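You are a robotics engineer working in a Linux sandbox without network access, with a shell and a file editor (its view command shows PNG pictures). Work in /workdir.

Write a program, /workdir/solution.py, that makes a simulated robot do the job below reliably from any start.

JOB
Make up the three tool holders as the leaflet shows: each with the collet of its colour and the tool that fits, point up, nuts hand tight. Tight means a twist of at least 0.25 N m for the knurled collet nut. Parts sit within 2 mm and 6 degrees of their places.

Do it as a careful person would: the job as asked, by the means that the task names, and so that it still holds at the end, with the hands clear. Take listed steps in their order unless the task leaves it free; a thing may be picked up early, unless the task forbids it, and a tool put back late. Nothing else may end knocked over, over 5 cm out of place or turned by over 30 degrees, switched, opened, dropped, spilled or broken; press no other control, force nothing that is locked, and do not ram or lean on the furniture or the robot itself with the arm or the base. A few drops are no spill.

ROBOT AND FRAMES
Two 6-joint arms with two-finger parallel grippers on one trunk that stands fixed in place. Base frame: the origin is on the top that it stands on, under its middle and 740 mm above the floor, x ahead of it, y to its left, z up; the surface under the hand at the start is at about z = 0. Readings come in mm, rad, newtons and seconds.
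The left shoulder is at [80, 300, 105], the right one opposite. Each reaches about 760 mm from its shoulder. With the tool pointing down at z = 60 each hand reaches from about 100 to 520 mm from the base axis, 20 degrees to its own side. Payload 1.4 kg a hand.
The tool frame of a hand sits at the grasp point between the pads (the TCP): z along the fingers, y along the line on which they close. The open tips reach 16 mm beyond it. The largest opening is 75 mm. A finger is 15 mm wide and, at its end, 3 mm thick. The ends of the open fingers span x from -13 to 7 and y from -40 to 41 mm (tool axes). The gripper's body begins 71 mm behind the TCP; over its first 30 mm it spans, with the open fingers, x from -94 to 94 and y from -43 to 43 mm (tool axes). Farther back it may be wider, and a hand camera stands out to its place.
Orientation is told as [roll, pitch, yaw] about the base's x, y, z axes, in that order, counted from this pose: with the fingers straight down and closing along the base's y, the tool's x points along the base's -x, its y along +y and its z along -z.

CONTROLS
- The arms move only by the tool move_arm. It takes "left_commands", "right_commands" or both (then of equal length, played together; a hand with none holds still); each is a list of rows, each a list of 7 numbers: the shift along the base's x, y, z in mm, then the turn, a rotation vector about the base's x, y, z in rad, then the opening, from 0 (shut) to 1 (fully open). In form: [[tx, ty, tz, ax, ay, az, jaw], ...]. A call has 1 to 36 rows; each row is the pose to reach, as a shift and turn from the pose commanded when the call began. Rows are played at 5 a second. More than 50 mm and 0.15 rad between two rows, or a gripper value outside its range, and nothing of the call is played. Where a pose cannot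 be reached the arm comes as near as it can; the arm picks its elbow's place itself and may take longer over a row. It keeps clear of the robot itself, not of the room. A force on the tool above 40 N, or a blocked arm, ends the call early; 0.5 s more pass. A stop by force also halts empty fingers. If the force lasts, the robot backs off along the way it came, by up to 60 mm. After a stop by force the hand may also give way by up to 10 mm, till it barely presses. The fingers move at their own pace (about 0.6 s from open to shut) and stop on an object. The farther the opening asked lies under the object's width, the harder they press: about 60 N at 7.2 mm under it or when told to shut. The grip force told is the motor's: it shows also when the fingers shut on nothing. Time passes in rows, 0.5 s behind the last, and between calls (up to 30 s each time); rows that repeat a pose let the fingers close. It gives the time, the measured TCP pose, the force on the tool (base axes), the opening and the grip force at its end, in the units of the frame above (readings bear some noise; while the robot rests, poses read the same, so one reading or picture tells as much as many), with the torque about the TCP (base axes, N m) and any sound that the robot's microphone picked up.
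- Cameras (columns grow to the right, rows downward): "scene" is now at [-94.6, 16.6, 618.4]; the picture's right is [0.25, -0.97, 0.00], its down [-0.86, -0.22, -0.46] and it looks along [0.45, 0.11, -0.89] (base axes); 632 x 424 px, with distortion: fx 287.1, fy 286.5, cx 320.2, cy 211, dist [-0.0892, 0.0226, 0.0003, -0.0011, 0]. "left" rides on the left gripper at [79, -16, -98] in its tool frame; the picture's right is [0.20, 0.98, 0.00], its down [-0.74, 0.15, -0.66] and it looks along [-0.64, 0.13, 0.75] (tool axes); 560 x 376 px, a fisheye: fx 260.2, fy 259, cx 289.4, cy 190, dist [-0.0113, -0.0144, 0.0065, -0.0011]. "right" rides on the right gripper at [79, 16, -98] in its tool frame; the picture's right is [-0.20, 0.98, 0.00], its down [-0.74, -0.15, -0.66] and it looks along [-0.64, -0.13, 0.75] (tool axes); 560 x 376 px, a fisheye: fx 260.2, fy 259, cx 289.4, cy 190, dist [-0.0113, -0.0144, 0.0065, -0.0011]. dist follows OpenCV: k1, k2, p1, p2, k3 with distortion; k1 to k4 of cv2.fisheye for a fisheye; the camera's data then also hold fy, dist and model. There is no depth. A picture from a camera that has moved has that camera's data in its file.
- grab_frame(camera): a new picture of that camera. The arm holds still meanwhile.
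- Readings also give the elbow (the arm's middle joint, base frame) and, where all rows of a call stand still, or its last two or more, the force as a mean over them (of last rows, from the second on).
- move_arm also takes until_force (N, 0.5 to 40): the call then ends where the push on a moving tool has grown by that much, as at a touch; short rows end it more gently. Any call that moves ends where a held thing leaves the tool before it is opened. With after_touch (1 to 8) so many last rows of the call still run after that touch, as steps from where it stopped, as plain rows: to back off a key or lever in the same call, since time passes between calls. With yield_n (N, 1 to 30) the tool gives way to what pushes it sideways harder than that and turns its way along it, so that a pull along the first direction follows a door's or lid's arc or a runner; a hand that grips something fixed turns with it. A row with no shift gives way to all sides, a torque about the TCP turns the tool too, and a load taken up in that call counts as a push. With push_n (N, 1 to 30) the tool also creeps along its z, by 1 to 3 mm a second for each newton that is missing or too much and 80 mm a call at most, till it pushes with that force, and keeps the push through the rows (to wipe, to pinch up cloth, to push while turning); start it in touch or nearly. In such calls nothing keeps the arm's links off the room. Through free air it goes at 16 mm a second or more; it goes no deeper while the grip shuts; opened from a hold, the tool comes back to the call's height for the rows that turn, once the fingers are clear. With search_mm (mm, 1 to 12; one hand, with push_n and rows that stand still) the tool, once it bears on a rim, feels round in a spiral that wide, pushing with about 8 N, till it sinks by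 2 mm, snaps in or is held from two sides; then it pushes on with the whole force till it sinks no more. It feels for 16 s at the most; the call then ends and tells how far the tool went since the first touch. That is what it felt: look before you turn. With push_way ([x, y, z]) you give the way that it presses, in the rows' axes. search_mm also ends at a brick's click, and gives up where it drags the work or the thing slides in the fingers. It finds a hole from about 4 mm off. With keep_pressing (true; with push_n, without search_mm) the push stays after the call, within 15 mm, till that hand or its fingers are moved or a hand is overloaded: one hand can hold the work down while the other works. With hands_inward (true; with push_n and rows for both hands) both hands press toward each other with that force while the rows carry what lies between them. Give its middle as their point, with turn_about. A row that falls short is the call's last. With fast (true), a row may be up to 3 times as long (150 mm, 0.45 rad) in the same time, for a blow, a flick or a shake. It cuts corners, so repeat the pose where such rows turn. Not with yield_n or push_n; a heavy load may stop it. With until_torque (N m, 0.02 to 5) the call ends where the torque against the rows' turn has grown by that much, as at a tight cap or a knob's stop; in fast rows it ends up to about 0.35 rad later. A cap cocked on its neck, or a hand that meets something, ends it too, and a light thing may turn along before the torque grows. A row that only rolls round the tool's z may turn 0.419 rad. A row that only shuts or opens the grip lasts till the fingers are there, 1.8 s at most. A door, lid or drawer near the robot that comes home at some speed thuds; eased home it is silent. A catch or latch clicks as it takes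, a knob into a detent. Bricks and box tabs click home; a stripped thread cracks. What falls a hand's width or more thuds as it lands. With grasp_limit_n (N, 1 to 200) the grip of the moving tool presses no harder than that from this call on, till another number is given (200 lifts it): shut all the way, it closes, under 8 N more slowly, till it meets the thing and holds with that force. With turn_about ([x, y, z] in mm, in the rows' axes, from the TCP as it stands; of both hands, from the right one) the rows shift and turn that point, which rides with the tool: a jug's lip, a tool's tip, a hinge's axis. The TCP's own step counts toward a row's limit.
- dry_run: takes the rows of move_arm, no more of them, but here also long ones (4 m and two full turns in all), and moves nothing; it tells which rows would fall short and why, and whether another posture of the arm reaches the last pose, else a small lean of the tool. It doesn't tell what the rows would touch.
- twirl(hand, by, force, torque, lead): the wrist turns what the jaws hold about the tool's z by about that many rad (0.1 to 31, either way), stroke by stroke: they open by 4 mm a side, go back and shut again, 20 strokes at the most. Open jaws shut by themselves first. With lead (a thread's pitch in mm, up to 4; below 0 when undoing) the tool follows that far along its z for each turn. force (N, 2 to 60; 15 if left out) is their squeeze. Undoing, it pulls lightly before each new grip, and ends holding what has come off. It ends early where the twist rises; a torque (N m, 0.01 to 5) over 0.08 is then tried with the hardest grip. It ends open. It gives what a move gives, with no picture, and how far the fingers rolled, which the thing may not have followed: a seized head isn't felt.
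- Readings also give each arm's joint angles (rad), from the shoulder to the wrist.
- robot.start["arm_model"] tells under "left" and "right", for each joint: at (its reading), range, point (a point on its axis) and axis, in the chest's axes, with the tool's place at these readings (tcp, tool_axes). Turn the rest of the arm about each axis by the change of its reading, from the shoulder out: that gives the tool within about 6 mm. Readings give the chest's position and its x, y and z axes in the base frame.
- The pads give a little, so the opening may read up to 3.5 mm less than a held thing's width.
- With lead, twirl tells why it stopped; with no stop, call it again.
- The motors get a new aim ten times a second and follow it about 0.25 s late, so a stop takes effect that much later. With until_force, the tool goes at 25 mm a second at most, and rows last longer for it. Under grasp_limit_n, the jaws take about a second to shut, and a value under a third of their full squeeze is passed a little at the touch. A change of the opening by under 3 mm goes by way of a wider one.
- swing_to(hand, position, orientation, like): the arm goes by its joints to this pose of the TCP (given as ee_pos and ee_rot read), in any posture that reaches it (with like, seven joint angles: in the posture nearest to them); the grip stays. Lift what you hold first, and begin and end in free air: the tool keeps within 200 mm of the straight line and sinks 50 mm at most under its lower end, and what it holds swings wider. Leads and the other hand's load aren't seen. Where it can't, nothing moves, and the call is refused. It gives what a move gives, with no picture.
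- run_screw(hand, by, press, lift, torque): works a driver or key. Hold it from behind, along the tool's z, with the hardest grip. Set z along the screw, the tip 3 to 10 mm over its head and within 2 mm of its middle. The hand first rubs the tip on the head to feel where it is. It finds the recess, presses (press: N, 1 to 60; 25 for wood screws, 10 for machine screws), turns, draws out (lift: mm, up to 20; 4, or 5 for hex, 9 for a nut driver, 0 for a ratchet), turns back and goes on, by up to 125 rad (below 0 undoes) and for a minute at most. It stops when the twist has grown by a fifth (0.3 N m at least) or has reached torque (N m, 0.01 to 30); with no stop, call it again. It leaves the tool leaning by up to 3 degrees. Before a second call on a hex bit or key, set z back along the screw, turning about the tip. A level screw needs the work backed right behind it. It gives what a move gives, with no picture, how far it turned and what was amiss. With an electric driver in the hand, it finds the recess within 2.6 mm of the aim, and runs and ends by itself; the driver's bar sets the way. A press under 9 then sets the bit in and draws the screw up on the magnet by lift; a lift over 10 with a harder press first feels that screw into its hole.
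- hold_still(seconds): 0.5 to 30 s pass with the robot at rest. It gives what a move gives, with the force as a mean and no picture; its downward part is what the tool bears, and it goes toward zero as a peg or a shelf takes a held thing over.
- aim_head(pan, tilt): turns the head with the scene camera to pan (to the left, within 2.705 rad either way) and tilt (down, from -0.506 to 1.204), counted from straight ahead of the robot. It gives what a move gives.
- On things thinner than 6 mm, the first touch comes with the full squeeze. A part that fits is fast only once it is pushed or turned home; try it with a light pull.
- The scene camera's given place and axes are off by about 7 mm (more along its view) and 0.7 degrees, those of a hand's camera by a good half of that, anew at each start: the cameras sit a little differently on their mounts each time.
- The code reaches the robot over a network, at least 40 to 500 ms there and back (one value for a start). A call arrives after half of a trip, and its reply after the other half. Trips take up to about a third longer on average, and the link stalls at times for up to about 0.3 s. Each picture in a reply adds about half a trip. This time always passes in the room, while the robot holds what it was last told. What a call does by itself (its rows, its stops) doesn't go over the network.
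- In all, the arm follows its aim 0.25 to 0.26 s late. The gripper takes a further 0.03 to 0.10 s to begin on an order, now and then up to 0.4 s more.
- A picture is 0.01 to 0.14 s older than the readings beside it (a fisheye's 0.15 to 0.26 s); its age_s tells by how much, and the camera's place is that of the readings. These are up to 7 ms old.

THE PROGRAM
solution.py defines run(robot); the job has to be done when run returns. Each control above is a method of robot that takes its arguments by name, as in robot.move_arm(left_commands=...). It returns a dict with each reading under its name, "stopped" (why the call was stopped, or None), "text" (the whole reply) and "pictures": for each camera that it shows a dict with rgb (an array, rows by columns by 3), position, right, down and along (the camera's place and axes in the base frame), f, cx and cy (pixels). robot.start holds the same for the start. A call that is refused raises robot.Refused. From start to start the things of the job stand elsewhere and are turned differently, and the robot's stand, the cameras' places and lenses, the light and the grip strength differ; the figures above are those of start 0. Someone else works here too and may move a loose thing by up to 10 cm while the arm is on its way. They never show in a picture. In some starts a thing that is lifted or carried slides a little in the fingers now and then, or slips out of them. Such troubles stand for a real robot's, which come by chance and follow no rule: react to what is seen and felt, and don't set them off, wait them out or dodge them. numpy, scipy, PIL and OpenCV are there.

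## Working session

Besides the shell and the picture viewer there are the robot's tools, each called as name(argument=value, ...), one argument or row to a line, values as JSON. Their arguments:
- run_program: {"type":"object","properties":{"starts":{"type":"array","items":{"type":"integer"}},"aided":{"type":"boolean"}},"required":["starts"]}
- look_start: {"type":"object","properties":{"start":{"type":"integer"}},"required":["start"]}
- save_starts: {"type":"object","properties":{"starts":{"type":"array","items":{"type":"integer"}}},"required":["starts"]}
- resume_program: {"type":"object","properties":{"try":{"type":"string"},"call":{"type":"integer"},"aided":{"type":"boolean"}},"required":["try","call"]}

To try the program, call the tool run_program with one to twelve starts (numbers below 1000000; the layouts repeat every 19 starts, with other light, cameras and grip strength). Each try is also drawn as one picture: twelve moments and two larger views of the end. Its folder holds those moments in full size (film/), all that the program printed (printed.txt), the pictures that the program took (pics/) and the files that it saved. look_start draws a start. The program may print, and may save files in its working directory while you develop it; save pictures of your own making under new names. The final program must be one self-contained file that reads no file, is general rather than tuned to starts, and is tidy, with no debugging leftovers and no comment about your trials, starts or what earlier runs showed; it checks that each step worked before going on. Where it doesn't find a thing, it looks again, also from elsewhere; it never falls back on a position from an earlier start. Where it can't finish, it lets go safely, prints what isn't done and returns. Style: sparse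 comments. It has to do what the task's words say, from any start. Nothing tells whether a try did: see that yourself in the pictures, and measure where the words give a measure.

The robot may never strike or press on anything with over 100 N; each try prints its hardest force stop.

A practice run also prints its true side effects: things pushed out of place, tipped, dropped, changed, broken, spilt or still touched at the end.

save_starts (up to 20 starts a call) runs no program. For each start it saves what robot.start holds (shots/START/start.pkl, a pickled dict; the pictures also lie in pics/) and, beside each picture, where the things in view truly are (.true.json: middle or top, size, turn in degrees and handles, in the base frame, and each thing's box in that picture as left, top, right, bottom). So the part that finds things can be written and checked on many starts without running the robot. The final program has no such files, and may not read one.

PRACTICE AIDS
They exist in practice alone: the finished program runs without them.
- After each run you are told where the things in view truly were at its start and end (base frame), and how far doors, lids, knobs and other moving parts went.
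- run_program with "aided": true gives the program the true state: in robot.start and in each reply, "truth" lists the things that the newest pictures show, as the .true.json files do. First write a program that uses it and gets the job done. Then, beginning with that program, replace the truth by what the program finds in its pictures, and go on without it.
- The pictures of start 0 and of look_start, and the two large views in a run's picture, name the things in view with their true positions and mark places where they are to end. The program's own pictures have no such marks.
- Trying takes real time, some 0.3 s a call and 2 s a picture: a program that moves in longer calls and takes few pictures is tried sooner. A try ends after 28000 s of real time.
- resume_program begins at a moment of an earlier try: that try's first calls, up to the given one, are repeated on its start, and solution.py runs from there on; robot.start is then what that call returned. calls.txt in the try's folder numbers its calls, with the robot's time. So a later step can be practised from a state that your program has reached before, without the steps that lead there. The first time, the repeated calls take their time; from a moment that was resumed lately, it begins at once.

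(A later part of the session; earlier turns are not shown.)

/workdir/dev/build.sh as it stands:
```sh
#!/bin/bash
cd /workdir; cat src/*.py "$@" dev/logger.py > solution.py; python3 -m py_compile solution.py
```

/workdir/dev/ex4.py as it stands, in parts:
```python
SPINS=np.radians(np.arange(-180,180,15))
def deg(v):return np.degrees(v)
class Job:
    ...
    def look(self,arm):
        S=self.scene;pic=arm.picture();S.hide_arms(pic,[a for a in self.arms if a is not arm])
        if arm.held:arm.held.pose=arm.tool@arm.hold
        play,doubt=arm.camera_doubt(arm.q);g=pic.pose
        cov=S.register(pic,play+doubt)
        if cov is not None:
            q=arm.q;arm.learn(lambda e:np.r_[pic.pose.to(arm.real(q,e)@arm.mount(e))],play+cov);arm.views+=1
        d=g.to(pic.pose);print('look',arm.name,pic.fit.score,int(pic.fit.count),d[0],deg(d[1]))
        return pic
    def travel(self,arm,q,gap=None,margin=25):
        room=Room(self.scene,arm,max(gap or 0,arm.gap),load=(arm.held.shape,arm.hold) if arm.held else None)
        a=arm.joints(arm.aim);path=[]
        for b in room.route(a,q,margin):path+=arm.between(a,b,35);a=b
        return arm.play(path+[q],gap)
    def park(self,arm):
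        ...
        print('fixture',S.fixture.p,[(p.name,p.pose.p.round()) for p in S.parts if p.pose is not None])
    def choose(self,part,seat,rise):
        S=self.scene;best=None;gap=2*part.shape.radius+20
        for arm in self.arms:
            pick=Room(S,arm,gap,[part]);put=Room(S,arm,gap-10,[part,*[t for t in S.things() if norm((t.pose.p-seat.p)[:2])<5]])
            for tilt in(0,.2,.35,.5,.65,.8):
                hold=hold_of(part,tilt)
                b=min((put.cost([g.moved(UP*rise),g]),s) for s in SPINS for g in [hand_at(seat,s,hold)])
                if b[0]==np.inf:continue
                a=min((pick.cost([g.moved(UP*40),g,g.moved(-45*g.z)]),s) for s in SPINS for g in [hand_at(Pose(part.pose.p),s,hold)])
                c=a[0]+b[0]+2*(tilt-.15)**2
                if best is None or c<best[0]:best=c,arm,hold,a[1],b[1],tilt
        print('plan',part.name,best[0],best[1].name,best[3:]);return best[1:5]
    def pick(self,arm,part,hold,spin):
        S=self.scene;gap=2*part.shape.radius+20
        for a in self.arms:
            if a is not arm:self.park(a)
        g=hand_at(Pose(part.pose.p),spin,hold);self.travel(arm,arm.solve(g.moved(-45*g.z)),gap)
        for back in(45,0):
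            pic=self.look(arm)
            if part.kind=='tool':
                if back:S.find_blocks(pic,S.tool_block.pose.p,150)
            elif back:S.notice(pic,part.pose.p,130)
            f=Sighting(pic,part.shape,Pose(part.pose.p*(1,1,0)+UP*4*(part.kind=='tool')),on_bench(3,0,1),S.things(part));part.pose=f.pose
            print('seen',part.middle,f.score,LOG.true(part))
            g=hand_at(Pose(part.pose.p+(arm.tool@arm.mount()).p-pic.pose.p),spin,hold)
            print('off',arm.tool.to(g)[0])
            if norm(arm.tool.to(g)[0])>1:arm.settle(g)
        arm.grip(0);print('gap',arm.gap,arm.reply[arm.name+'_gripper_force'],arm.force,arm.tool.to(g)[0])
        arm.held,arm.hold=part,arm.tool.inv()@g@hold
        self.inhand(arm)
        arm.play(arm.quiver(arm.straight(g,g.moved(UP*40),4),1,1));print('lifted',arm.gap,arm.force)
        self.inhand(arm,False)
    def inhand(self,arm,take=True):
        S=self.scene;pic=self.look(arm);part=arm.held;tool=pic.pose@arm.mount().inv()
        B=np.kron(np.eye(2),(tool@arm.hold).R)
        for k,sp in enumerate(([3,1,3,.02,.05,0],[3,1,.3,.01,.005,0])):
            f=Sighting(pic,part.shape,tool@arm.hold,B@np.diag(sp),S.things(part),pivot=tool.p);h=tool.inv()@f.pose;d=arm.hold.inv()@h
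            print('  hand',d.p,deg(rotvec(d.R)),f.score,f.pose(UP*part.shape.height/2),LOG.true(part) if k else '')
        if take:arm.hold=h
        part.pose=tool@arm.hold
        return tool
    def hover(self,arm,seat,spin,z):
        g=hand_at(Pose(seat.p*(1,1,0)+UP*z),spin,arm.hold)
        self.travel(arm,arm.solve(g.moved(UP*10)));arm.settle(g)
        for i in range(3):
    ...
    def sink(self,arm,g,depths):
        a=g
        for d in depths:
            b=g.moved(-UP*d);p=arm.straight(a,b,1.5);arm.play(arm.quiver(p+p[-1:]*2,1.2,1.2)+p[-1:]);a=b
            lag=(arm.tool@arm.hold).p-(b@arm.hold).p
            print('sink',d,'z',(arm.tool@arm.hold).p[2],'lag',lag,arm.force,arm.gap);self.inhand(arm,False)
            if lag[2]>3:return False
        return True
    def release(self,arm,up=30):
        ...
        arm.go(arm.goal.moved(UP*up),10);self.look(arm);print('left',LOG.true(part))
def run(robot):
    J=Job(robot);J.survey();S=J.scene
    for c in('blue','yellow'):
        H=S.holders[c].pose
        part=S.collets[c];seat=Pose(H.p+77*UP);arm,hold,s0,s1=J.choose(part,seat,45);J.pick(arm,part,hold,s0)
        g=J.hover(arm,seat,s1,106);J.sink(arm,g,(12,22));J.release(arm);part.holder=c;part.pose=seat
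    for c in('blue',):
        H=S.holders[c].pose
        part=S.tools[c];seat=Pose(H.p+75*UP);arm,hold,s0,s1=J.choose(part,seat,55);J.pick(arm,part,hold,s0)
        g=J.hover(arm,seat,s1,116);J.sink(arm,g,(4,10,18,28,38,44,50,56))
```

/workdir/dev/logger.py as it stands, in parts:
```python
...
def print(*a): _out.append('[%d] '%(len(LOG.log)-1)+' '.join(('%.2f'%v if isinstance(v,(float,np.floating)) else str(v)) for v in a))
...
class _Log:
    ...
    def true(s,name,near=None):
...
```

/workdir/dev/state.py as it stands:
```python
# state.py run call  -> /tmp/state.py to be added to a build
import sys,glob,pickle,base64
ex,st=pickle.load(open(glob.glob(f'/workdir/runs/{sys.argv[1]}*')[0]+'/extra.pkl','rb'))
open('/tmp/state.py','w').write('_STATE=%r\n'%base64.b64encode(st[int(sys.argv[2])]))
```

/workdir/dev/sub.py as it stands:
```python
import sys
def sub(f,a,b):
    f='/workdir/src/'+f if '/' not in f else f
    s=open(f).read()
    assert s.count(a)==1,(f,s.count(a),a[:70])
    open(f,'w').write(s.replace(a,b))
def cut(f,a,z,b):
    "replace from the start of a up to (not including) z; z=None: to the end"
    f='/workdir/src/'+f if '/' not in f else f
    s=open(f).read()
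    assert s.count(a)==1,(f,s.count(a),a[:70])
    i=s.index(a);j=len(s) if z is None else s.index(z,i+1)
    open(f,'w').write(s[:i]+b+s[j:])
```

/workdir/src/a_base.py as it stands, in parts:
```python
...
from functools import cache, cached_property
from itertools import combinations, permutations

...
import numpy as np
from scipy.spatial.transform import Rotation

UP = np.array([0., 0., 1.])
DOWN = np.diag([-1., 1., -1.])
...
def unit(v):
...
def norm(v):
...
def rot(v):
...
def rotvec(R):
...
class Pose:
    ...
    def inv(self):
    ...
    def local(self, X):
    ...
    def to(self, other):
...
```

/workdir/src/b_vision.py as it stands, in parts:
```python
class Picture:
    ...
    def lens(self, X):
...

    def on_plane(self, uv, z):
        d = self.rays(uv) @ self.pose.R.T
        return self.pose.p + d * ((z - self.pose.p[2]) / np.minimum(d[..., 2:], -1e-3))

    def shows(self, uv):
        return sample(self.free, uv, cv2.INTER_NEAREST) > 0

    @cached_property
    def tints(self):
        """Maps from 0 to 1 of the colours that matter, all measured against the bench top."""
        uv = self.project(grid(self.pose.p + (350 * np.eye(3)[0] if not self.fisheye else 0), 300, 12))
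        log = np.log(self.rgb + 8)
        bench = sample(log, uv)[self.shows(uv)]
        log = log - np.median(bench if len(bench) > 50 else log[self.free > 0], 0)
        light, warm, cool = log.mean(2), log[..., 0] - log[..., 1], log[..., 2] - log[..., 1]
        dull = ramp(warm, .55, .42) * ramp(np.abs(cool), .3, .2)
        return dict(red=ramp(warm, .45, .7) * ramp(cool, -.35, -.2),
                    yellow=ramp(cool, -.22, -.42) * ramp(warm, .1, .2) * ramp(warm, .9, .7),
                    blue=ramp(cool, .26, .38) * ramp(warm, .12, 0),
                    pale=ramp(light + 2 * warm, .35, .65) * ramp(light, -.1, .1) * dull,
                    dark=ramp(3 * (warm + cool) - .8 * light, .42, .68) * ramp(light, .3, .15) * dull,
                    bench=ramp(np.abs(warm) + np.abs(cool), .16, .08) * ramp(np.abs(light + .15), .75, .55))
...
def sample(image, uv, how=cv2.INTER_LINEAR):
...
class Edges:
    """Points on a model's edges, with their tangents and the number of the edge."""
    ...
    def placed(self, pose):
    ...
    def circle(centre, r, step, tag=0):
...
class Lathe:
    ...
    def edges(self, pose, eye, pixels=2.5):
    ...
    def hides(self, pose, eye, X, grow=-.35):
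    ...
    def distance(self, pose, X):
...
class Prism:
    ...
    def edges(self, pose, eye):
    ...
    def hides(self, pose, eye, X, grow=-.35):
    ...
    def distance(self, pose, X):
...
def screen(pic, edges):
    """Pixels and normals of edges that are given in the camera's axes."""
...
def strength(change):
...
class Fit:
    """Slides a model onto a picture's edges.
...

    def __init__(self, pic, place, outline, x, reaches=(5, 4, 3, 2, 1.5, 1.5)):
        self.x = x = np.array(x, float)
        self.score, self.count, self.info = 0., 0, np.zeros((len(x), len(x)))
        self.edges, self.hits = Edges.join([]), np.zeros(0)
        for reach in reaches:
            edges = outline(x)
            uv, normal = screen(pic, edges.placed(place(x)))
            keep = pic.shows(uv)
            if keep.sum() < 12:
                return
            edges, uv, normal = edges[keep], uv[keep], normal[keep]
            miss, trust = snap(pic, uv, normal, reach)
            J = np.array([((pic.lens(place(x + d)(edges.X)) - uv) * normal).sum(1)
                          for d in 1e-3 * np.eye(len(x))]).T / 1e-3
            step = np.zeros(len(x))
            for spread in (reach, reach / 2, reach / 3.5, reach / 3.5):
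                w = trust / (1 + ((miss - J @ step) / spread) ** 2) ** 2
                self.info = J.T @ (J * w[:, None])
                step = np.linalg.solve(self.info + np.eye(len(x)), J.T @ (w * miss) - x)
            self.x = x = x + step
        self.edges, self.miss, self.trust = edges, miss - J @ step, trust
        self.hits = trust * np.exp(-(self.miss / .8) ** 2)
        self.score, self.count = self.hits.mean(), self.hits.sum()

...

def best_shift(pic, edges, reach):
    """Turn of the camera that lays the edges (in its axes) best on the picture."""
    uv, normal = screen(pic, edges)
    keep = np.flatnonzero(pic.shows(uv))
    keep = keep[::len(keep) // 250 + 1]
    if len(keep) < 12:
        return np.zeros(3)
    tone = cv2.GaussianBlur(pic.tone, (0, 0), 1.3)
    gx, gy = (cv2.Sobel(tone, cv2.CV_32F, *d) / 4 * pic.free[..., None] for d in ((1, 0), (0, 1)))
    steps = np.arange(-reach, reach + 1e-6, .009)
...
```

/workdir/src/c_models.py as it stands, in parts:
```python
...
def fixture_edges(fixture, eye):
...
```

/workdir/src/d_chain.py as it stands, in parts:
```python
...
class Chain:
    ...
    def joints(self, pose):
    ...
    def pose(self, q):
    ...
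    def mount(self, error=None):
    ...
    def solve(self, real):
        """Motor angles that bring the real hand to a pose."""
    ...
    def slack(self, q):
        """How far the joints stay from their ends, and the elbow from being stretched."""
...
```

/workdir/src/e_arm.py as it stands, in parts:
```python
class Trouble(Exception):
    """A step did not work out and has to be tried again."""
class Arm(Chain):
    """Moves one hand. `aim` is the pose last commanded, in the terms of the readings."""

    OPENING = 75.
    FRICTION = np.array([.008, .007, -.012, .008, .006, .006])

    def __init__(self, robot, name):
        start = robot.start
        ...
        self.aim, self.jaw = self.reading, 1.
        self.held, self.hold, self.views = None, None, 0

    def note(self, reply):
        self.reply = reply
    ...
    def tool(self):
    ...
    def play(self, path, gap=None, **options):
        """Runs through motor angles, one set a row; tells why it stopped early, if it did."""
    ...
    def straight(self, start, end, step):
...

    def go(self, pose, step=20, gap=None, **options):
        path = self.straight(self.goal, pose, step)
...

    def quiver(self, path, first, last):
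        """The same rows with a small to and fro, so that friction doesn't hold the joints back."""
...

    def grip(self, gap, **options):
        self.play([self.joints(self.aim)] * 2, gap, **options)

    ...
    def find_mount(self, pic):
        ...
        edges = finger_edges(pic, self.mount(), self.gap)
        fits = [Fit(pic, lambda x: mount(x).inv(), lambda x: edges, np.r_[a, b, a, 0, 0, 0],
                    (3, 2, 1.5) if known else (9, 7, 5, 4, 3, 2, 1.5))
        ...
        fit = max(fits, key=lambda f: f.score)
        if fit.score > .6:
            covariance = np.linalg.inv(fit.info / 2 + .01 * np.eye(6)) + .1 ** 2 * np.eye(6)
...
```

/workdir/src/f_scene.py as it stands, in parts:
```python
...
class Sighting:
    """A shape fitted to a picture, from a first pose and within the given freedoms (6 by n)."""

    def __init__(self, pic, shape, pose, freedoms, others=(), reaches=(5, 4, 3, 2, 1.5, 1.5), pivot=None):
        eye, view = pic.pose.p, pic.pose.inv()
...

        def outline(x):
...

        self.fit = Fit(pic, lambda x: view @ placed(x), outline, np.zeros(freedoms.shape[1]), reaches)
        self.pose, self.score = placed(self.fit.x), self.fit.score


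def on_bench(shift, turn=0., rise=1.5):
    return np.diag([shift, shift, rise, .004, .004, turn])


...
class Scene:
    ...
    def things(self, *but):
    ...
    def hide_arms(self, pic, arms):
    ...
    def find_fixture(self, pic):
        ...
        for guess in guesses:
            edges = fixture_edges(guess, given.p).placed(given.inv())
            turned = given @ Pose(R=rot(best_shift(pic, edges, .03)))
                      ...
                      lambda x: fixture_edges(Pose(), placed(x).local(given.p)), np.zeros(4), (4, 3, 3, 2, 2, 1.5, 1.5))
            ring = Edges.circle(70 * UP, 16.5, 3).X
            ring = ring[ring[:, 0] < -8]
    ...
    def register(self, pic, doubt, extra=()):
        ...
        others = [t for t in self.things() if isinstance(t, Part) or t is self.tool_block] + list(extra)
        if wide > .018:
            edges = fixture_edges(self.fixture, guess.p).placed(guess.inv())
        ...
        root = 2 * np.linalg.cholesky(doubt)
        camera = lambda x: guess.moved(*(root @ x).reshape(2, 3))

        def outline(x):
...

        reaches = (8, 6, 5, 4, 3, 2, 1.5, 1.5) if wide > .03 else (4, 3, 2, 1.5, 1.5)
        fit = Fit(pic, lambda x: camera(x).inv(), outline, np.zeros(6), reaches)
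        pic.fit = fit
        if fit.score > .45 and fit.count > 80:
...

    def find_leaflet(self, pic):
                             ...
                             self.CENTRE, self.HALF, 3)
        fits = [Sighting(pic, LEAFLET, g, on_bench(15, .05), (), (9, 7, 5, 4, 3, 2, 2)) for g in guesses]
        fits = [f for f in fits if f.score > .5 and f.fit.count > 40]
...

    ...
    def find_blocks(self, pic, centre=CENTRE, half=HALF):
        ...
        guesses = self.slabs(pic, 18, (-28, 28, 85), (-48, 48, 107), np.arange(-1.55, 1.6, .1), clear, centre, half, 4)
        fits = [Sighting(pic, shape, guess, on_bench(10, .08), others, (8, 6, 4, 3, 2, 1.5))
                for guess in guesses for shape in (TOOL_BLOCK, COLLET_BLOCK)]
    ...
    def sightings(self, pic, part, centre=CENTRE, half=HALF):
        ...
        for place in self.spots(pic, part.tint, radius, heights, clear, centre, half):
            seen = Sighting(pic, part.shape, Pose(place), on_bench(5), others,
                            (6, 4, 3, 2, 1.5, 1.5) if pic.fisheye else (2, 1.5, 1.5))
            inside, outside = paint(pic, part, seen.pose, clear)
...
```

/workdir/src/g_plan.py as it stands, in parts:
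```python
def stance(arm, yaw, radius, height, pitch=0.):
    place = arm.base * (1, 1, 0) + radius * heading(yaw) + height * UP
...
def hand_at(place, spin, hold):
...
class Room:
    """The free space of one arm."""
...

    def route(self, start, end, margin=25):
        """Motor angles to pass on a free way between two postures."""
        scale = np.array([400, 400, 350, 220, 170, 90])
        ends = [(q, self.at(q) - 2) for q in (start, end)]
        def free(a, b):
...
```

View /workdir/v/a.png

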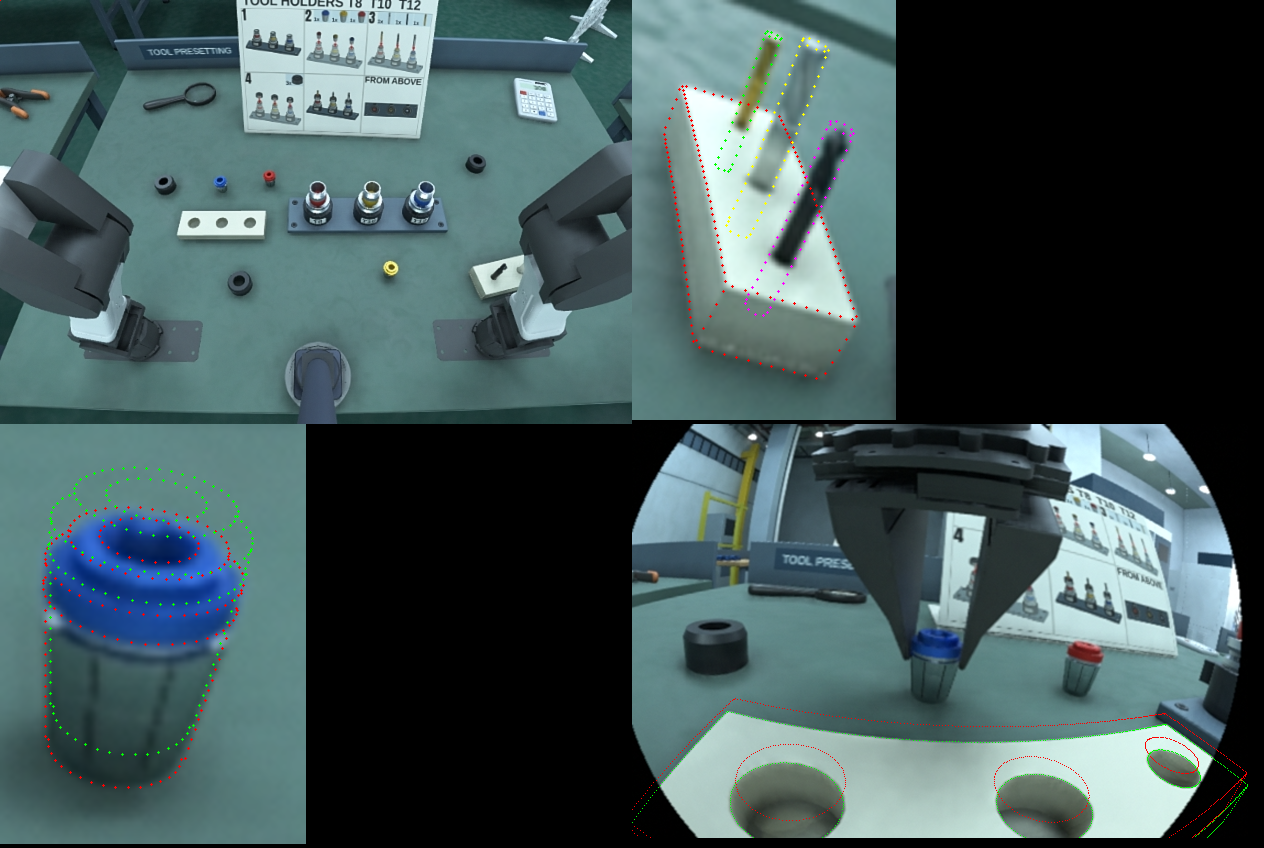

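```bash
cd /workdir && cat > /tmp/e.py <<'E'
exec(open('/workdir/dev/sub.py').read())
sub('a_base.py',"from scipy.spatial","from scipy.ndimage import maximum_filter\nfrom scipy.spatial")
sub('b_vision.py',"    @cached_property\n    def tints","""    @cached_property
    def slopes(self):
        tone = cv2.GaussianBlur(self.tone, (0, 0), 1.1)
        return [cv2.Sobel(tone, cv2.CV_32F, *d) / 4 * self.free[..., None] for d in ((1, 0), (0, 1))]

    @cached_property
    def tints""")
sub('b_vision.py',"reaches=(5, 4, 3, 2, 1.5, 1.5)):\n        self.x","reaches):\n        self.x")
cut('b_vision.py',"def best_shift",None,'''def seeds(pic, place, edges, n, most):
    """Parameters within the prior that lay the edges well on the picture, by a coarse search."""
    uv, normal = screen(pic, edges.placed(place(np.zeros(n))))
    keep = np.flatnonzero(pic.shows(uv))
    keep = keep[::len(keep) // 200 + 1]
    if len(keep) < 12:
        return [np.zeros(n)]
    X, uv, normal = edges.X[keep], uv[keep], normal[keep].astype(np.float32)
    J = np.array([pic.lens(place(d)(X)) - uv for d in 1e-3 * np.eye(n)]) / 1e-3
    ways, pixels, _ = np.linalg.svd((J * normal).sum(-1) / np.sqrt(len(X)), full_matrices=False)
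    counts = np.minimum(2.2 * pixels[:3], (22, 22, 7)).astype(int)
    steps = np.stack(np.meshgrid(*(np.arange(-c, c + 1) * 2.5 / (c + .5) for c in counts)), -1)
    x = steps @ ways[:, :3].T
    at = uv + np.tensordot(x, J, 1)
    (sx, sy), nx, ny = (sample(slope, at) for slope in pic.slopes), normal[:, :1], normal[:, 1:]
    merit = np.clip(strength(sx * nx + sy * ny) - 1.5 * strength(sy * nx - sx * ny), 0, .8).sum(-1)
    merit = merit * (1 - .01 * norm(steps) ** 2)
    top = (merit == maximum_filter(merit, 3)) & (merit >= .75 * merit.max())
    return list(x[top][np.argsort(-merit[top])[:most]])


def best_fit(pic, place, outline, n, most=3, reaches=(3, 2.5, 2, 1.5, 1.5)):
    starts = seeds(pic, place, outline(np.zeros(n)), n, most)
    return max((Fit(pic, place, outline, x, reaches) for x in starts), key=lambda fit: fit.count - .5 * fit.x @ fit.x)


''')
cut('e_arm.py',"        fits = [Fit(pic, lambda x: mount","        if fit.score > .6",
"""        view, outline = lambda x: mount(x).inv(), lambda x: edges
        fit = (Fit(pic, view, outline, np.zeros(6), (3, 2, 1.5)) if known else
               best_fit(pic, view, outline, 6, 5, (6, 5, 4, 3, 2, 1.5)))
""")
sub('f_scene.py',"others=(), reaches=(5, 4, 3, 2, 1.5, 1.5), pivot=None):","others=(), pivot=None):")
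sub('f_scene.py',"Fit(pic, lambda x: view @ placed(x), outline, np.zeros(freedoms.shape[1]), reaches)","best_fit(pic, lambda x: view @ placed(x), outline, freedoms.shape[1])")
cut('f_scene.py',"            edges = fixture_edges(guess, given.p)","            ring = Edges.circle(70",
"""            placed = lambda x: guess.moved(x[:3] * 8, UP * x[3] * .03)
            fit = best_fit(pic, lambda x: given.inv() @ placed(x),
                           lambda x: fixture_edges(Pose(), placed(x).local(given.p)), 4)
""")
cut('f_scene.py',"        if wide > .018:","        camera = lambda","        root = 1.5 * np.linalg.cholesky(doubt)\n")
sub('f_scene.py',"""        reaches = (8, 6, 5, 4, 3, 2, 1.5, 1.5) if wide > .03 else (4, 3, 2, 1.5, 1.5)
        fit = Fit(pic, lambda x: camera(x).inv(), outline, np.zeros(6), reaches)
""","""        effort = (4, (7, 6, 5, 4, 3, 2, 1.5, 1.5)) if wide > .03 else (1, (4, 3, 2, 1.5, 1.5))
        fit = best_fit(pic, lambda x: camera(x).inv(), outline, 6, *effort)
""")
sub('f_scene.py',"on_bench(15, .05), (), (9, 7, 5, 4, 3, 2, 2))","on_bench(15, .04, 4))")
sub('f_scene.py',"on_bench(10, .08), others, (8, 6, 4, 3, 2, 1.5))","on_bench(8, .06), others)")
sub('f_scene.py',""", on_bench(5), others,
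                            (6, 4, 3, 2, 1.5, 1.5) if pic.fisheye else (2, 1.5, 1.5))""",", on_bench(5), others)")
sub('f_scene.py',"rise=1.5","rise=2.")
cut('e_arm.py',"    def go(self","    def grip(self",'''    def follow(self, path, gap=None, free=True, **options):
        """Plays a path with each joint led on by as much as friction holds it back."""
        command, at = self.joints(self.aim), self.q
        way, rows = np.full(6, -1), []
        for q in path:
            busy = np.abs(q - at) * self.LEVERS > .2
            way, at = np.where(busy, q > at, way), np.where(busy, q, at)
            command = np.where(busy, q + self.lead[way, range(6)], command)
            rows.append(command)
        stopped = self.play(rows, gap, **options)
        if free and not stopped:
            moved = np.flatnonzero(way >= 0)
            self.lead[way[moved], moved] = np.clip(command - self.q, -.05, .05)[moved]
        return stopped

    def go(self, pose, step=12, **options):
        return self.follow(self.straight(self.tool, pose, step), **options)

    def settle(self, pose, within=.3, step=12):
        for _ in range(8):
            self.go(pose, step)
            if (np.abs(self.solve(pose) - self.q) * self.LEVERS).max() < within:
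                break

''')
sub('e_arm.py',"    FRICTION = np.array([.008, .007, -.012, .008, .006, .006])\n","    FRICTION = np.array([(-5, -9, -16, -7, -4, -4), (5, 9, 6, 7, 4, 4)]) / 1000\n")
sub('e_arm.py',"None, None, 0\n","None, None, 0\n        self.lead = self.FRICTION.copy()\n")
sub('d_chain.py',"    PLAY = ","    LEVERS = np.array([400, 400, 350, 220, 170, 90])\n    PLAY = ")
sub('g_plan.py',"np.array([400, 400, 350, 220, 170, 90])","self.arm.LEVERS")
sub('g_plan.py',"def stance(","SPINS = np.radians(np.arange(-180, 180, 12))\n\n\ndef stance(")
sub('g_plan.py',"    def route(self",'''    def vantage(self, point, distance, dislike=lambda q, eye: 0, margin=20):
        """Motor angles from which the hand's camera has a good view of a point."""
        arm, options = self.arm, []
        for spin, pitch, far in product(SPINS, (0, .2, .45, .7), (.85, 1, 1.25, 1.6, 2.2)):
            R = rot(spin * UP) @ rot((0, -pitch, 0)) @ DOWN
            eye = point - far * distance * R @ (-.39, 0, .92)
            q = arm.solve(Pose(eye - R @ (79, 0, -98), R))
            if arm.slack(q) > .04 and abs(q[4]) < 1.1:
                options.append((2 * abs(np.log(far)) + .2 * q[4] ** 2 + .05 * q[5] ** 2 + dislike(q, eye), q, eye))
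        screens = [t for t in self.things if t.shape.distance(t.pose, [point])[0] > 15]
        for _, q, eye in sorted(options, key=lambda option: option[0]):
            if self.at(q) > margin and not any(t.shape.hides(t.pose, eye, [point], 8)[0] for t in screens):
                return q
        raise Trouble('there is no place to look from')

    def route(self''')
sub('a_base.py',"combinations, permutations","combinations, permutations, product")
f='/workdir/dev/ex4.py'
sub(f,"SPINS=np.radians(np.arange(-180,180,15))\n","""def _settle(self,pose,within=.3,step=12):
    for _ in range(8):
        self.go(pose,step);print('   creep',((self.q-self.solve(pose))*1000).round(1),pose.to(self.tool)[0])
        if (np.abs(self.solve(pose)-self.q)*self.LEVERS).max()<within:break
    print('   lead',(self.lead*1000).round().ravel())
Arm.settle=_settle
""")
sub(f,"arm.play(arm.quiver(arm.straight(g,g.moved(UP*40),4),1,1))","arm.go(g.moved(UP*40),4)")
sub(f,"p=arm.straight(a,b,1.5);arm.play(arm.quiver(p+p[-1:]*2,1.2,1.2)+p[-1:])","arm.go(b,2,free=False)")
sub(f,"        return arm.play(path+[q],gap)","        arm.lead=arm.FRICTION.copy()\n        return arm.play(path+[q],gap)")
sub(f,"        for a in self.arms:\n            if a is not arm:self.park(a)\n","")
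sub(f,"    def choose(self,part,seat,rise):\n        S=self.scene;best=None;gap=2*part.shape.radius+20\n        for arm in self.arms:","    def choose(self,part,seat,rise,arms):\n        S=self.scene;best=None;gap=2*part.shape.radius+20\n        for arm in arms:")
sub(f,"if norm(arm.tool.to(g)[0])>1:arm.settle(g)","if norm(arm.tool.to(g)[0])>1:arm.settle(g,.6)")
sub(f,"        if take:arm.hold=h\n","""        if take:arm.hold=h
        if self.watch:
            pic=self.look(self.watch)
            f=Sighting(pic,part.shape,tool@arm.hold,B@np.diag([3,.3,3,.003,.05,0]),S.things(part));d=(tool@arm.hold).inv()@f.pose
            print('  side',d.p,deg(rotvec(d.R)),f.score,f.fit.count)
""")
sub(f,"S.hide_arms(pic,[a for a in self.arms if a is not arm])","S.hide_arms(pic,[a for a in self.arms if a is not arm and not a.held])")
cut(f,"def run(robot)",None,'''def run(robot):pass
def resumed(J):
    S=J.scene;L,R=J.arms;J.watch=None
    for a in J.arms:a.lead=a.FRICTION.copy()
    S.find_blocks(J.look(L));J.park(L)
    J.travel(R,Room(S,R,75).vantage(S.holders['blue'].pose.p+70*UP,230,lambda q,e:q[3]));J.look(R)
    c='blue';H=S.holders[c].pose
    part=S.tools[c];seat=Pose(H.p+75*UP);arm,hold,s0,s1=J.choose(part,seat,55,[R]);J.pick(arm,part,hold,s0)
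    g=J.hover(arm,seat,s1,116)
    J.travel(L,Room(S,L,75).vantage(H.p+110*UP,220,lambda q,e:3*(unit(e-H.p-110*UP)@g.R[:,1])**2*-1),75);J.watch=L;J.inhand(arm,False);J.watch=None
    J.sink(arm,g,(4,10,18,28,38,44,50,56))
''')
E
python3 /tmp/e.py; python3 dev/t_scene.py 0 1 2 4 16 17; python3 - <<'E'
import pickle
ex,st=pickle.load(open('/workdir/runs/007_start8/extra.pkl','rb'));print(max(st))
E
python3 dev/state.py 007 73; dev/build.sh dev/ex4.py /tmp/state.py
```

```text
0 fix [ 9. -4.] ryb 6 2 1 1 miss blue [209. 451.] (hidden) 2.2
1 fix [-3.  4.] ryb 0 - 0 - 2.3
2 fix [-2.  0.] ryb 0 - 1 - 2.2
4 fix [-8.  1.] ryb 8 - 0 - 1.9
16 fix [27. -3.] ryb 9 - 1 - 2.3
17 fix [-5. -8.] ryb 0 - 0 - 3.2
[[  0.67   0.73   0.     0.74  20.53  20.01   0.27]
 [  0.69   0.76   0.     0.81  26.23  27.37   0.27]
 [  0.79   0.85   0.     0.97  71.27  37.16   1.04]
 [  0.89   0.94   0.     0.98 108.17  49.45   2.69]
 [  0.91   0.94   0.     0.98 177.32  54.81   3.57]]
73
```

resume_program(
  try="007_start8",
  call=73,
  aided=true,
)

```text
start 8: the program ran to its end; ended at 210 s after 78 calls; force stops 0; side effects: th tool12 is still touched; picture: runs/008_start8/film.png
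truly, at the start (base frame, mm): red-ringed collet middle [394.0, 102.0, 17.0], turned -128.0 degrees; yellow-ringed collet middle [182.0, -132.0, 17.0], turned 129.0 degrees; spotting drill middle [164.0, -319.0, 41.0], turned -78.0 degrees; blue-ringed collet middle [379.0, 204.0, 17.0], turned -121.0 degrees; knurled collet nut middle [386.0, 330.0, 11.0], turned 38.0 degrees; knurled collet nut middle [162.0, 141.0, 11.0], turned 52.0 degrees; knurled collet nut middle [444.0, -359.0, 11.0], turned 10.0 degrees; collet block middle [285.0, 190.0, 9.0], turned -90.0 degrees; tool block middle [175.0, -374.0, 13.0], turned -78.0 degrees; magnifying glass middle [670.0, 360.0, 9.0], turned -70.0 degrees; leaflet middle [633.0, -38.0, 133.0], turned -93.0 degrees; calculator middle [670.0, -580.0, 10.0], turned -102.0 degrees
truly, at the end (base frame, mm): red-ringed collet middle [394.0, 102.0, 17.0], turned -128.0 degrees; thin end mill middle [186.0, -429.0, 37.0], turned -78.0 degrees; yellow-ringed collet middle [310.0, -100.0, 94.0], turned 144.0 degrees; spotting drill middle [162.0, -320.0, 41.0], turned -78.0 degrees; blue-ringed collet middle [310.0, -200.0, 94.0], turned -165.0 degrees; thick end mill middle [310.0, -201.0, 119.0], turned 17.0 degrees; knurled collet nut middle [386.0, 330.0, 11.0], turned 38.0 degrees; knurled collet nut middle [162.0, 141.0, 11.0], turned 52.0 degrees; knurled collet nut middle [444.0, -359.0, 11.0], turned 10.0 degrees; tool block middle [174.0, -375.0, 13.0], turned -78.0 degrees; collet block middle [285.0, 190.0, 9.0], turned -90.0 degrees; leaflet middle [633.0, -38.0, 133.0], turned -93.0 degrees
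```

```bash
cd /workdir && cut -c1-150 runs/008_start8/log.txt; python3 dev/m.py 008 2 1 - 8 17 31 56 57 78 2>&1 | tail -1
```

```text
[1] look left 0.70 673 [ 0.18 -0.08  0.55] [-0.08 -0.05 -0.13]
[4] look right 0.59 661 [0.07 0.63 1.37] [-0.04 -0.03 -0.24]
[4] plan tool for the blue holder 0.39 right (np.float64(-1.2566370614359172), np.float64(0.4188790204786391), 0.35)
[6] look right 0.00 0 [0. 0. 0.] [0. 0. 0.]
[6] seen [ 171.44 -370.71   45.5 ] 0.56 ([175, -374, 46], 0, -78.0, [4.0, 87.0])
[6] off [  2.69 -14.52 -43.09]
[7]    creep [-7.8  2.2 -0.6 -1.   3.2  6.1] [-0.29 -0.7  -0.11]
[8]    creep [-1.9 -5.5  0.5  2.5  2.1  1.1] [-0.58  0.33  0.42]
[9]    creep [-0.8 -0.4  5.2 -4.6  0.8  1.4] [-0.13  0.04 -1.29]
[10]    creep [ 8.   3.4 -5.7  2.2 -0.1 -5.9] [1.48 0.71 1.14]
[11]    creep [ 2.1  1.1 -0.4 -1.9  0.9 -1.1] [0.76 0.17 0.03]
[12]    creep [ 4.2 -0.7 -0.4 -1.4 -0.6 -4.7] [0.87 0.28 0.25]
[13]    creep [ 3.   2.8  2.1  1.2 -4.8 -9.3] [-0.5   0.15 -0.92]
[14]    creep [ 2.4 -3.7 -0.7  0.6 -3.8  0.1] [-0.06 -0.33  0.66]
[14]    lead [ -9.  -0. -10.  -0.  -7.  -5.  -0.   4.   6.   3.   5.   8.]
[15] look right 0.00 0 [0. 0. 0.] [0. 0. 0.]
[15] seen [ 172.28 -372.22   45.48] 0.58 ([175, -374, 46], 0, -78.0, [4.0, 87.0])
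[15] off [ 2.85 -0.28 -1.26]
[16]    creep [ 2.6  3.8 -2.8  2.1  4.  -3.9] [0.74 0.93 0.21]
[17]    creep [-3.2  3.8 -1.4  1.8 -4.6  2.3] [-0.88 -1.01 -0.09]
[18]    creep [ 0.1 -6.7  2.8  0.  -3.4  1.8] [-0.79 -0.28  0.08]
[19]    creep [ 0.2 -2.5  2.1  0.2 -2.8  0.9] [-0.67 -0.19 -0.25]
[20]    creep [ 0.5 -2.1  1.5  0.4 -2.9  0.6] [-0.57 -0.18 -0.15]
[21]    creep [-10.8   0.5  -2.7  -2.8  12.2   8.7] [ 0.93 -0.24  0.64]
[22]    creep [-10.6   7.4  -1.1  -2.4   5.9   1.9] [ 0.18 -0.75 -0.61]
[23]    creep [-2.3 -0.4  0.8 -1.2  0.5  3.5] [-0.19 -0.3  -0.16]
[23]    lead [ 5.  3. -8. -4. -9. -5. 10.  5.  5.  6. -2.  6.]
[24] gap 10.80 50.20 [-0.4 -0.3 -0.4] [-0.23  0.08  0.06]
[25] look right 0.00 0 [0. 0. 0.] [0. 0. 0.]
[25]   hand [-0.83  0.02 -0.77] [ 0.08 -0.11 -0.  ] 0.77 [ 170.48 -372.09   44.81] 
[25]   hand [-2.22  0.23 -0.05] [ 0.05 -0.   -0.  ] 0.76 [ 170.29 -370.77   45.52] ([174, -375, 46], 0, -78.0, [4.0, 87.0])
[26] lifted 10.80 [-1.  -0.5 -2.6]
[27] look right 0.00 0 [0. 0. 0.] [0. 0. 0.]
[27]   hand [ 2.05 -0.15 -1.5 ] [ 0.21 -0.64  0.  ] 0.81 [ 169.26 -370.21   82.9 ] 
[27]   hand [ 1.31 -0.08 -0.02] [ 0.2  -0.01 -0.  ] 0.73 [ 169.25 -369.91   84.38] ([173, -373, 84], 0, -78.0, [43.0, 126.0])
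[29]    creep [-0.5  5.5 -1.3  0.5  0.4  1.3] [ 0.63  0.07 -1.06]
[30]    creep [-0.6 -3.9  7.3 -3.5  3.2  3.2] [-0.79 -0.05 -0.94]
[31]    creep [ 2.9  8.2 -8.8  7.3 -0.2  0. ] [0.21 0.9  0.11]
[32]    creep [-1.7  8.1 -8.4  3.7 -3.3 -4.3] [ 1.5  -0.33  0.16]
[33]    creep [ 2.2 -3.4 -0.7 -1.3  0.  -1.4] [-0.15  0.68  1.11]
[34]    creep [ 1.8 -1.2  5.7  2.1  1.  -2.8] [-1.76  0.17 -1.41]
[35]    creep [-3.1  6.2 -3.9 -0.6  2.8 -1. ] [ 1.41  0.15 -0.45]
[36]    creep [ 1.3 -3.7  0.7 -8.4 -2.9  4. ] [1.54 0.28 1.09]
[36]    lead [ -2. -12.  -3.  -9.  -1.  -4.  -0.  -4.   3.  -2.   4.   5.]
[37] look right 0.67 676 [-0.13 -0.39 -0.06] [-0.06  0.04 -0.21]
[37]   hand [ 1.56 -0.27 -1.11] [ 0.08 -0.58 -0.  ] 0.77 [ 309.47 -195.16  157.51] 
[37]   hand [ 0.77 -0.15 -0.02] [ 0.15 -0.01  0.  ] 0.74 [ 309.09 -195.25  158.59] ([312, -201, 159], 1, 18.0, [117.0, 200.0])
[37] hover off [-3.2   0.99] [-2.37  1.08 -1.07] [-0.06  0.61 -0.02]
[38]    creep [-1.7  0.  -2.3  0.8 -0.7 -2.7] [ 0.35 -0.36  0.61]
[39]    creep [-2.9  1.3 -1.2  0.5 -0.1 -0.6] [ 0.47 -0.67 -0.  ]
[40]    creep [ 0.2 -1.4  1.4 -1.4 -1.7  0.2] [ 0.06 -0.25  0.02]
[41]    creep [-0.5 -0.8  0.5 -0.9  4.1 -0.1] [-0.14  0.54  0.08]
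[42]    creep [ 0.7 -0.8  0.5 -1.   2.4  0.7] [-0.14  0.55  0.09]
[43]    creep [-3.6 -1.2  0.9 -0.8  2.8  1.9] [ 0.16 -0.58  0.1 ]
[44]    creep [ 2.3 -0.3  0.1  0.7 -4.   3. ] [-0.14 -0.23  0.01]
[45]    creep [ 0.5 -0.5 -0.3  3.5  0.6  1.9] [-0.83 -0.15  0.07]
[45]    lead [  1. -10.  -4.  -9.  -2.  -3.   2.  -1.   5.  -0.  -1.   6.]
[46] look right 0.67 689 [-0.29  0.07  0.41] [-0.05 -0.06 -0.07]
[46]   hand [-1.23  0.15 -3.62] [ 0.18  1.18 -0.  ] 0.75 [ 305.22 -194.41  154.43] 
[46]   hand [ 0.19 -0.05 -0.03] [0.03 0.02 0.  ] 0.79 [ 305.78 -194.25  158.03] ([308, -201, 158], 1, 18.0, [116.0, 200.0])
[46] hover off [0.55 0.02] [ 0.53  0.06 -0.53] [-0.02 -0.02 -0.24]
[47]    creep [ 3.3 -1.6  3.1 -4.1 -0.4  1.9] [ 0.02  0.81 -0.3 ]
[48]    creep [-0.3  0.2  1.2  0.8 -1.1  0.6] [-0.26 -0.42 -0.44]
[49]    creep [ 0.4 -0.6  2.   1.  -0.7  1.9] [-0.56 -0.32 -0.44]
[50]    creep [-0.6  2.7 -2.7  3.5  2.6  2.8] [-0.16  0.08 -0.07]
[51]    creep [-0.3 -1.  -1.5 -0.2  3.  -3.2] [0.   0.58 0.68]
[52]    creep [ 2.1 -0.9 -1.3 -0.5 -2.1  3. ] [0.2  0.2  0.61]
[53]    creep [ 1.7 -0.8 -0.9 -1.  -2.5  1.5] [0.3  0.1  0.51]
[54]    creep [-0.  -0.2  1.4  2.  -1.9  1.3] [-0.56 -0.62 -0.45]
[54]    lead [-0. -9. -4. -8. -3. -3.  2. -1.  4. -3.  4.  3.]
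[55] look right 0.67 688 [-0.11  0.44  0.21] [-0.03 -0.08 -0.03]
[55]   hand [ 1.12 -0.23 -1.53] [-0.12 -0.24 -0.  ] 0.78 [ 306.52 -194.69  155.47] 
[55]   hand [ 0.32 -0.09 -0.02] [-0.04  0.02 -0.  ] 0.75 [ 305.92 -194.85  156.99] ([308, -201, 157], 1, 18.0, [115.0, 198.0])
[55] hover off [0.45 0.77] [0.36 0.53 0.51] [ 0.18 -0.07 -0.1 ]
[56]    creep [ 1.3  2.  -0.4  1.5  0.9 -0.1] [-0.28  0.44 -0.45]
[57]    creep [2.  2.  0.8 0.3 1.3 1.2] [-0.28  0.64 -0.75]
[58]    creep [ 1.7 -2.7  1.9 -7.3 -1.3 -2.5] [0.96 0.74 0.46]
[59]    creep [ 1.8 -0.8  0.5 -0.7 -1.1 -0.7] [-0.11  0.34  0.09]
[60]    creep [ 1.8 -0.8  0.5 -0.7 -1.1 -0.7] [-0.11  0.34  0.09]
[61]    creep [ 1.3 -0.6  0.3 -0.7 -0.9 -0.2] [-0.01  0.23  0.09]
[62]    creep [ 1.3 -0.6  0.3 -0.7 -0.9 -0.2] [-0.01  0.23  0.09]
[63]    creep [-0.8 -0.3  0.4 -1.2 -0.9 -0. ] [ 0.3  -0.28 -0.  ]
[63]    lead [-10.  -8.  -6.  -9.  -1.  -3.   2.   2.   4.  -2.   4.   3.]
[65] look right 0.68 693 [-0.2   0.36  0.11] [-0.03  0.02  0.04]
[65]   hand [ 0.58 -0.05 -1.18] [ 0.03 -0.27 -0.  ] 0.75 [ 307.3  -195.68  156.5 ] 
[65]   hand [-0.25  0.11 -0.03] [0.11 0.   0.  ] 0.73 [ 306.68 -195.85  157.65] ([309, -202, 158], 1, 18.0, [116.0, 199.0])
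[66] look left 0.69 531 [ 0.18 -0.07  0.51] [-0.13 -0.14  0.02]
[66]   side [-1.01 -0.01  1.22] [ 0.   -0.91 -0.  ] 0.44 38.38
[67] sink 4 z 112.57 lag [-0.29  0.52  0.87] [ 1.6 -0.5  1.4] 10.80
[68] look right 0.68 705 [-0.05 -0.61  0.27] [-0.09  0.01 -0.21]
[68]   hand [ 0.2  -0.02  0.27] [ 0.09  0.29 -0.  ] 0.67 [ 306.69 -195.48  154.7 ] 
[68]   hand [ 0.37 -0.05 -0.01] [ 0.05 -0.   -0.  ] 0.67 [ 306.65 -195.5   154.42] ([309, -202, 154], 1, 18.0, [113.0, 196.0])
[69] sink 10 z 106.04 lag [0.83 0.92 0.35] [1.5 0.3 0.9] 10.80
[70] look right 0.67 719 [ 0.13 -0.19  0.08] [-0.03  0.01 -0.13]
[70]   hand [ 1.6  -0.29  5.34] [-0.07  0.03 -0.  ] 0.71 [ 308.85 -194.25  153.3 ] 
[70]   hand [ 0.84 -0.18  0.  ] [-0.05 -0.01  0.  ] 0.76 [ 308.08 -194.45  147.96] ([309, -201, 148], 1, 18.0, [106.0, 189.0])
[71] sink 18 z 97.56 lag [ 0.89  1.28 -0.13] [2.2 1.3 0.6] 10.80
[72] look right 0.67 743 [ 0.16 -0.29  0.27] [ 0.01  0.04 -0.14]
[72]   hand [ 0.5  -0.14 -1.65] [-0.1  -0.23 -0.  ] 0.75 [ 307.85 -194.41  137.89] 
[72]   hand [ 0.72 -0.19  0.  ] [-0.09  0.   -0.  ] 0.74 [ 308.23 -194.32  139.54] ([309, -201, 139], 1, 17.0, [98.0, 181.0])
[73] sink 28 z 87.77 lag [1.49 1.74 0.08] [2.4 0.9 1.5] 10.80
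[74] look right 0.67 769 [ 0.17 -0.49  0.52] [-0.02  0.01 -0.13]
[74]   hand [ 0.78 -0.12  3.05] [ 0.05  0.4  -0.  ] 0.76 [ 309.  -194.   132.8] 
[74]   hand [ 0.62 -0.13  0.  ] [-0.03 -0.   -0.  ] 0.72 [ 308.57 -194.11  129.75] ([310, -201, 129], 1, 17.0, [88.0, 171.0])
[75] sink 38 z 77.81 lag [1.67 1.27 0.11] [1.7 0.1 0.4] 10.80
[76] look right 0.68 811 [-0.02 -0.09 -0.05] [ 0.01  0.06 -0.15]
[76]   hand [-0.26 -0.1  -1.37] [-0.13  0.14  0.  ] 0.75 [ 307.73 -194.28  117.88] 
[76]   hand [ 0.49 -0.16  0.01] [-0.08  0.    0.  ] 0.66 [ 308.35 -194.12  119.27] ([310, -201, 119], 1, 17.0, [78.0, 161.0])
[77] sink 44 z 76.95 lag [1.73 1.37 5.25] [ 2.3 -0.2  3.7] 10.80
[78] look right 0.67 805 [0.09 0.07 0.1 ] [ 0.01  0.05 -0.13]
[78]   hand [-0.09 -0.14 -1.4 ] [-0.12  0.03 -0.  ] 0.72 [ 307.61 -194.34  117.21] 
[78]   hand [-2.29  0.29 -0.09] [ 0.04 -0.01 -0.  ] 0.67 [ 305.42 -194.97  118.5 ] ([310, -201, 119], 1, 17.0, [77.0, 160.0])
[78] wall 96.63 cpu 4.72 {'grab_frame': (17, 26), 'move_arm': (61, 67)}
KeyError: 'camera'
```

```bash
cd /workdir && tail -3 runs/008_start8/calls.txt; cat > /tmp/e.py <<'E'
exec(open('/workdir/dev/sub.py').read())
f='/workdir/dev/ex4.py'
cut(f,"def _settle","def deg","")
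cut('e_arm.py',"    def settle(self","    def grip(self",'''    def settle(self, pose, within=.4, step=12):
        """Moves until the lower end of what is held, or else the grasp point, is where it should be."""
        point = self.hold.p if self.held else np.zeros(3)
        for attempt in range(9):
            self.go(pose, step)
            if norm((self.tool(point) - pose(point)) * (1, 1, .4)) < within * (1 + attempt / 8):
                break

''')
sub(f,"arm.settle(g,.6)","arm.settle(g,.8)")
sub(f,"print('sink',d,'z',(arm.tool@arm.hold).p[2],'lag',lag,arm.force,arm.gap);self.inhand(arm,False)","print('sink',d,'z',(arm.tool@arm.hold).p[2],'lag',lag,arm.force,arm.gap);self.look(arm);print('   ',LOG.true(arm.held))")
cut(f,"def resumed(J)",None,'''def resumed(J):
    S=J.scene;L,R=J.arms;J.watch=None;c='blue';H=S.holders[c].pose
    J.release(R);S.tools[c].holder=c;S.tools[c].pose=Pose(H.p+77*UP)
    J.park(L)
    part=min(S.nuts,key=lambda n:n.pose.p[1]);seat=Pose(H.p+89*UP);arm,hold,s0,s1=J.choose(part,seat,85,[R]);J.pick(arm,part,hold,s0)
    g=hand_at(Pose(H.p+172*UP),s1,arm.hold);J.travel(arm,arm.solve(g));arm.settle(g,1);J.inhand(arm)
    for i in range(3):
        g=hand_at(Pose(H.p+113*UP),s1,arm.hold)
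        if i:g=arm.tool.moved(*tool.to(g))
        arm.settle(g,step=6);tool=J.inhand(arm);print('off',seat.p-part.pose.p)
    J.sink(arm,g,(8,13,17,21,25,29))
    z=(arm.tool@arm.hold).p[2];P=(g@arm.hold).p*(1,1,0)+UP*(z-5)
    def turn(a,b,**k):
        path=[arm.solve(hand_at(Pose(P),s,arm.hold)) for s in np.linspace(a,b,int(abs(b-a)/.1)+2)[1:]]
        st=arm.follow(path,free=False,**k);print('turn',a,b,st,(arm.tool@arm.hold).p-P,arm.force,arm.torque,min(map(arm.slack,path)))
    turn(s1,s1-.6);J.look(arm);print(LOG.true(part))
    turn(s1-.6,s1-1.2);J.look(arm);print(LOG.true(part))
''')
E
python3 /tmp/e.py;python3 dev/state.py 008 77; dev/build.sh dev/ex4.py /tmp/state.py
```

```text
149 208.4 s grab_frame
150 209.9 s move_arm
151 210.0 s grab_frame
```

resume_program(
  try="008_start8",
  call=150,
  aided=true,
)

```text
start 8: the program ran to its end; ended at 258 s after 48 calls; force stops 0; side effects: th nut3 is still touched; picture: runs/009_start8/film.png
truly, at the start (base frame, mm): red-ringed collet middle [394.0, 102.0, 17.0], turned -128.0 degrees; yellow-ringed collet middle [182.0, -132.0, 17.0], turned 129.0 degrees; spotting drill middle [164.0, -319.0, 41.0], turned -78.0 degrees; blue-ringed collet middle [379.0, 204.0, 17.0], turned -121.0 degrees; knurled collet nut middle [386.0, 330.0, 11.0], turned 38.0 degrees; knurled collet nut middle [162.0, 141.0, 11.0], turned 52.0 degrees; knurled collet nut middle [444.0, -359.0, 11.0], turned 10.0 degrees; collet block middle [285.0, 190.0, 9.0], turned -90.0 degrees; tool block middle [175.0, -374.0, 13.0], turned -78.0 degrees; magnifying glass middle [670.0, 360.0, 9.0], turned -70.0 degrees; leaflet middle [633.0, -38.0, 133.0], turned -93.0 degrees; calculator middle [670.0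, -580.0, 10.0], turned -102.0 degrees
truly, at the end (base frame, mm): red-ringed collet middle [394.0, 102.0, 17.0], turned -128.0 degrees; thin end mill middle [186.0, -429.0, 37.0], turned -78.0 degrees; yellow-ringed collet middle [310.0, -100.0, 94.0], turned 144.0 degrees; spotting drill middle [162.0, -320.0, 41.0], turned -78.0 degrees; blue-ringed collet middle [310.0, -200.0, 94.0], turned -165.0 degrees; thick end mill middle [310.0, -200.0, 119.0], turned 17.0 degrees; knurled collet nut middle [386.0, 330.0, 11.0], turned 38.0 degrees; knurled collet nut middle [162.0, 141.0, 11.0], turned 52.0 degrees; knurled collet nut middle [310.0, -200.0, 106.0], turned -25.0 degrees; tool block middle [174.0, -375.0, 13.0], turned -78.0 degrees; leaflet middle [633.0, -38.0, 133.0], turned -93.0 degrees; collet block middle [285.0, 190.0, 9.0], turned -90.0 degrees
```

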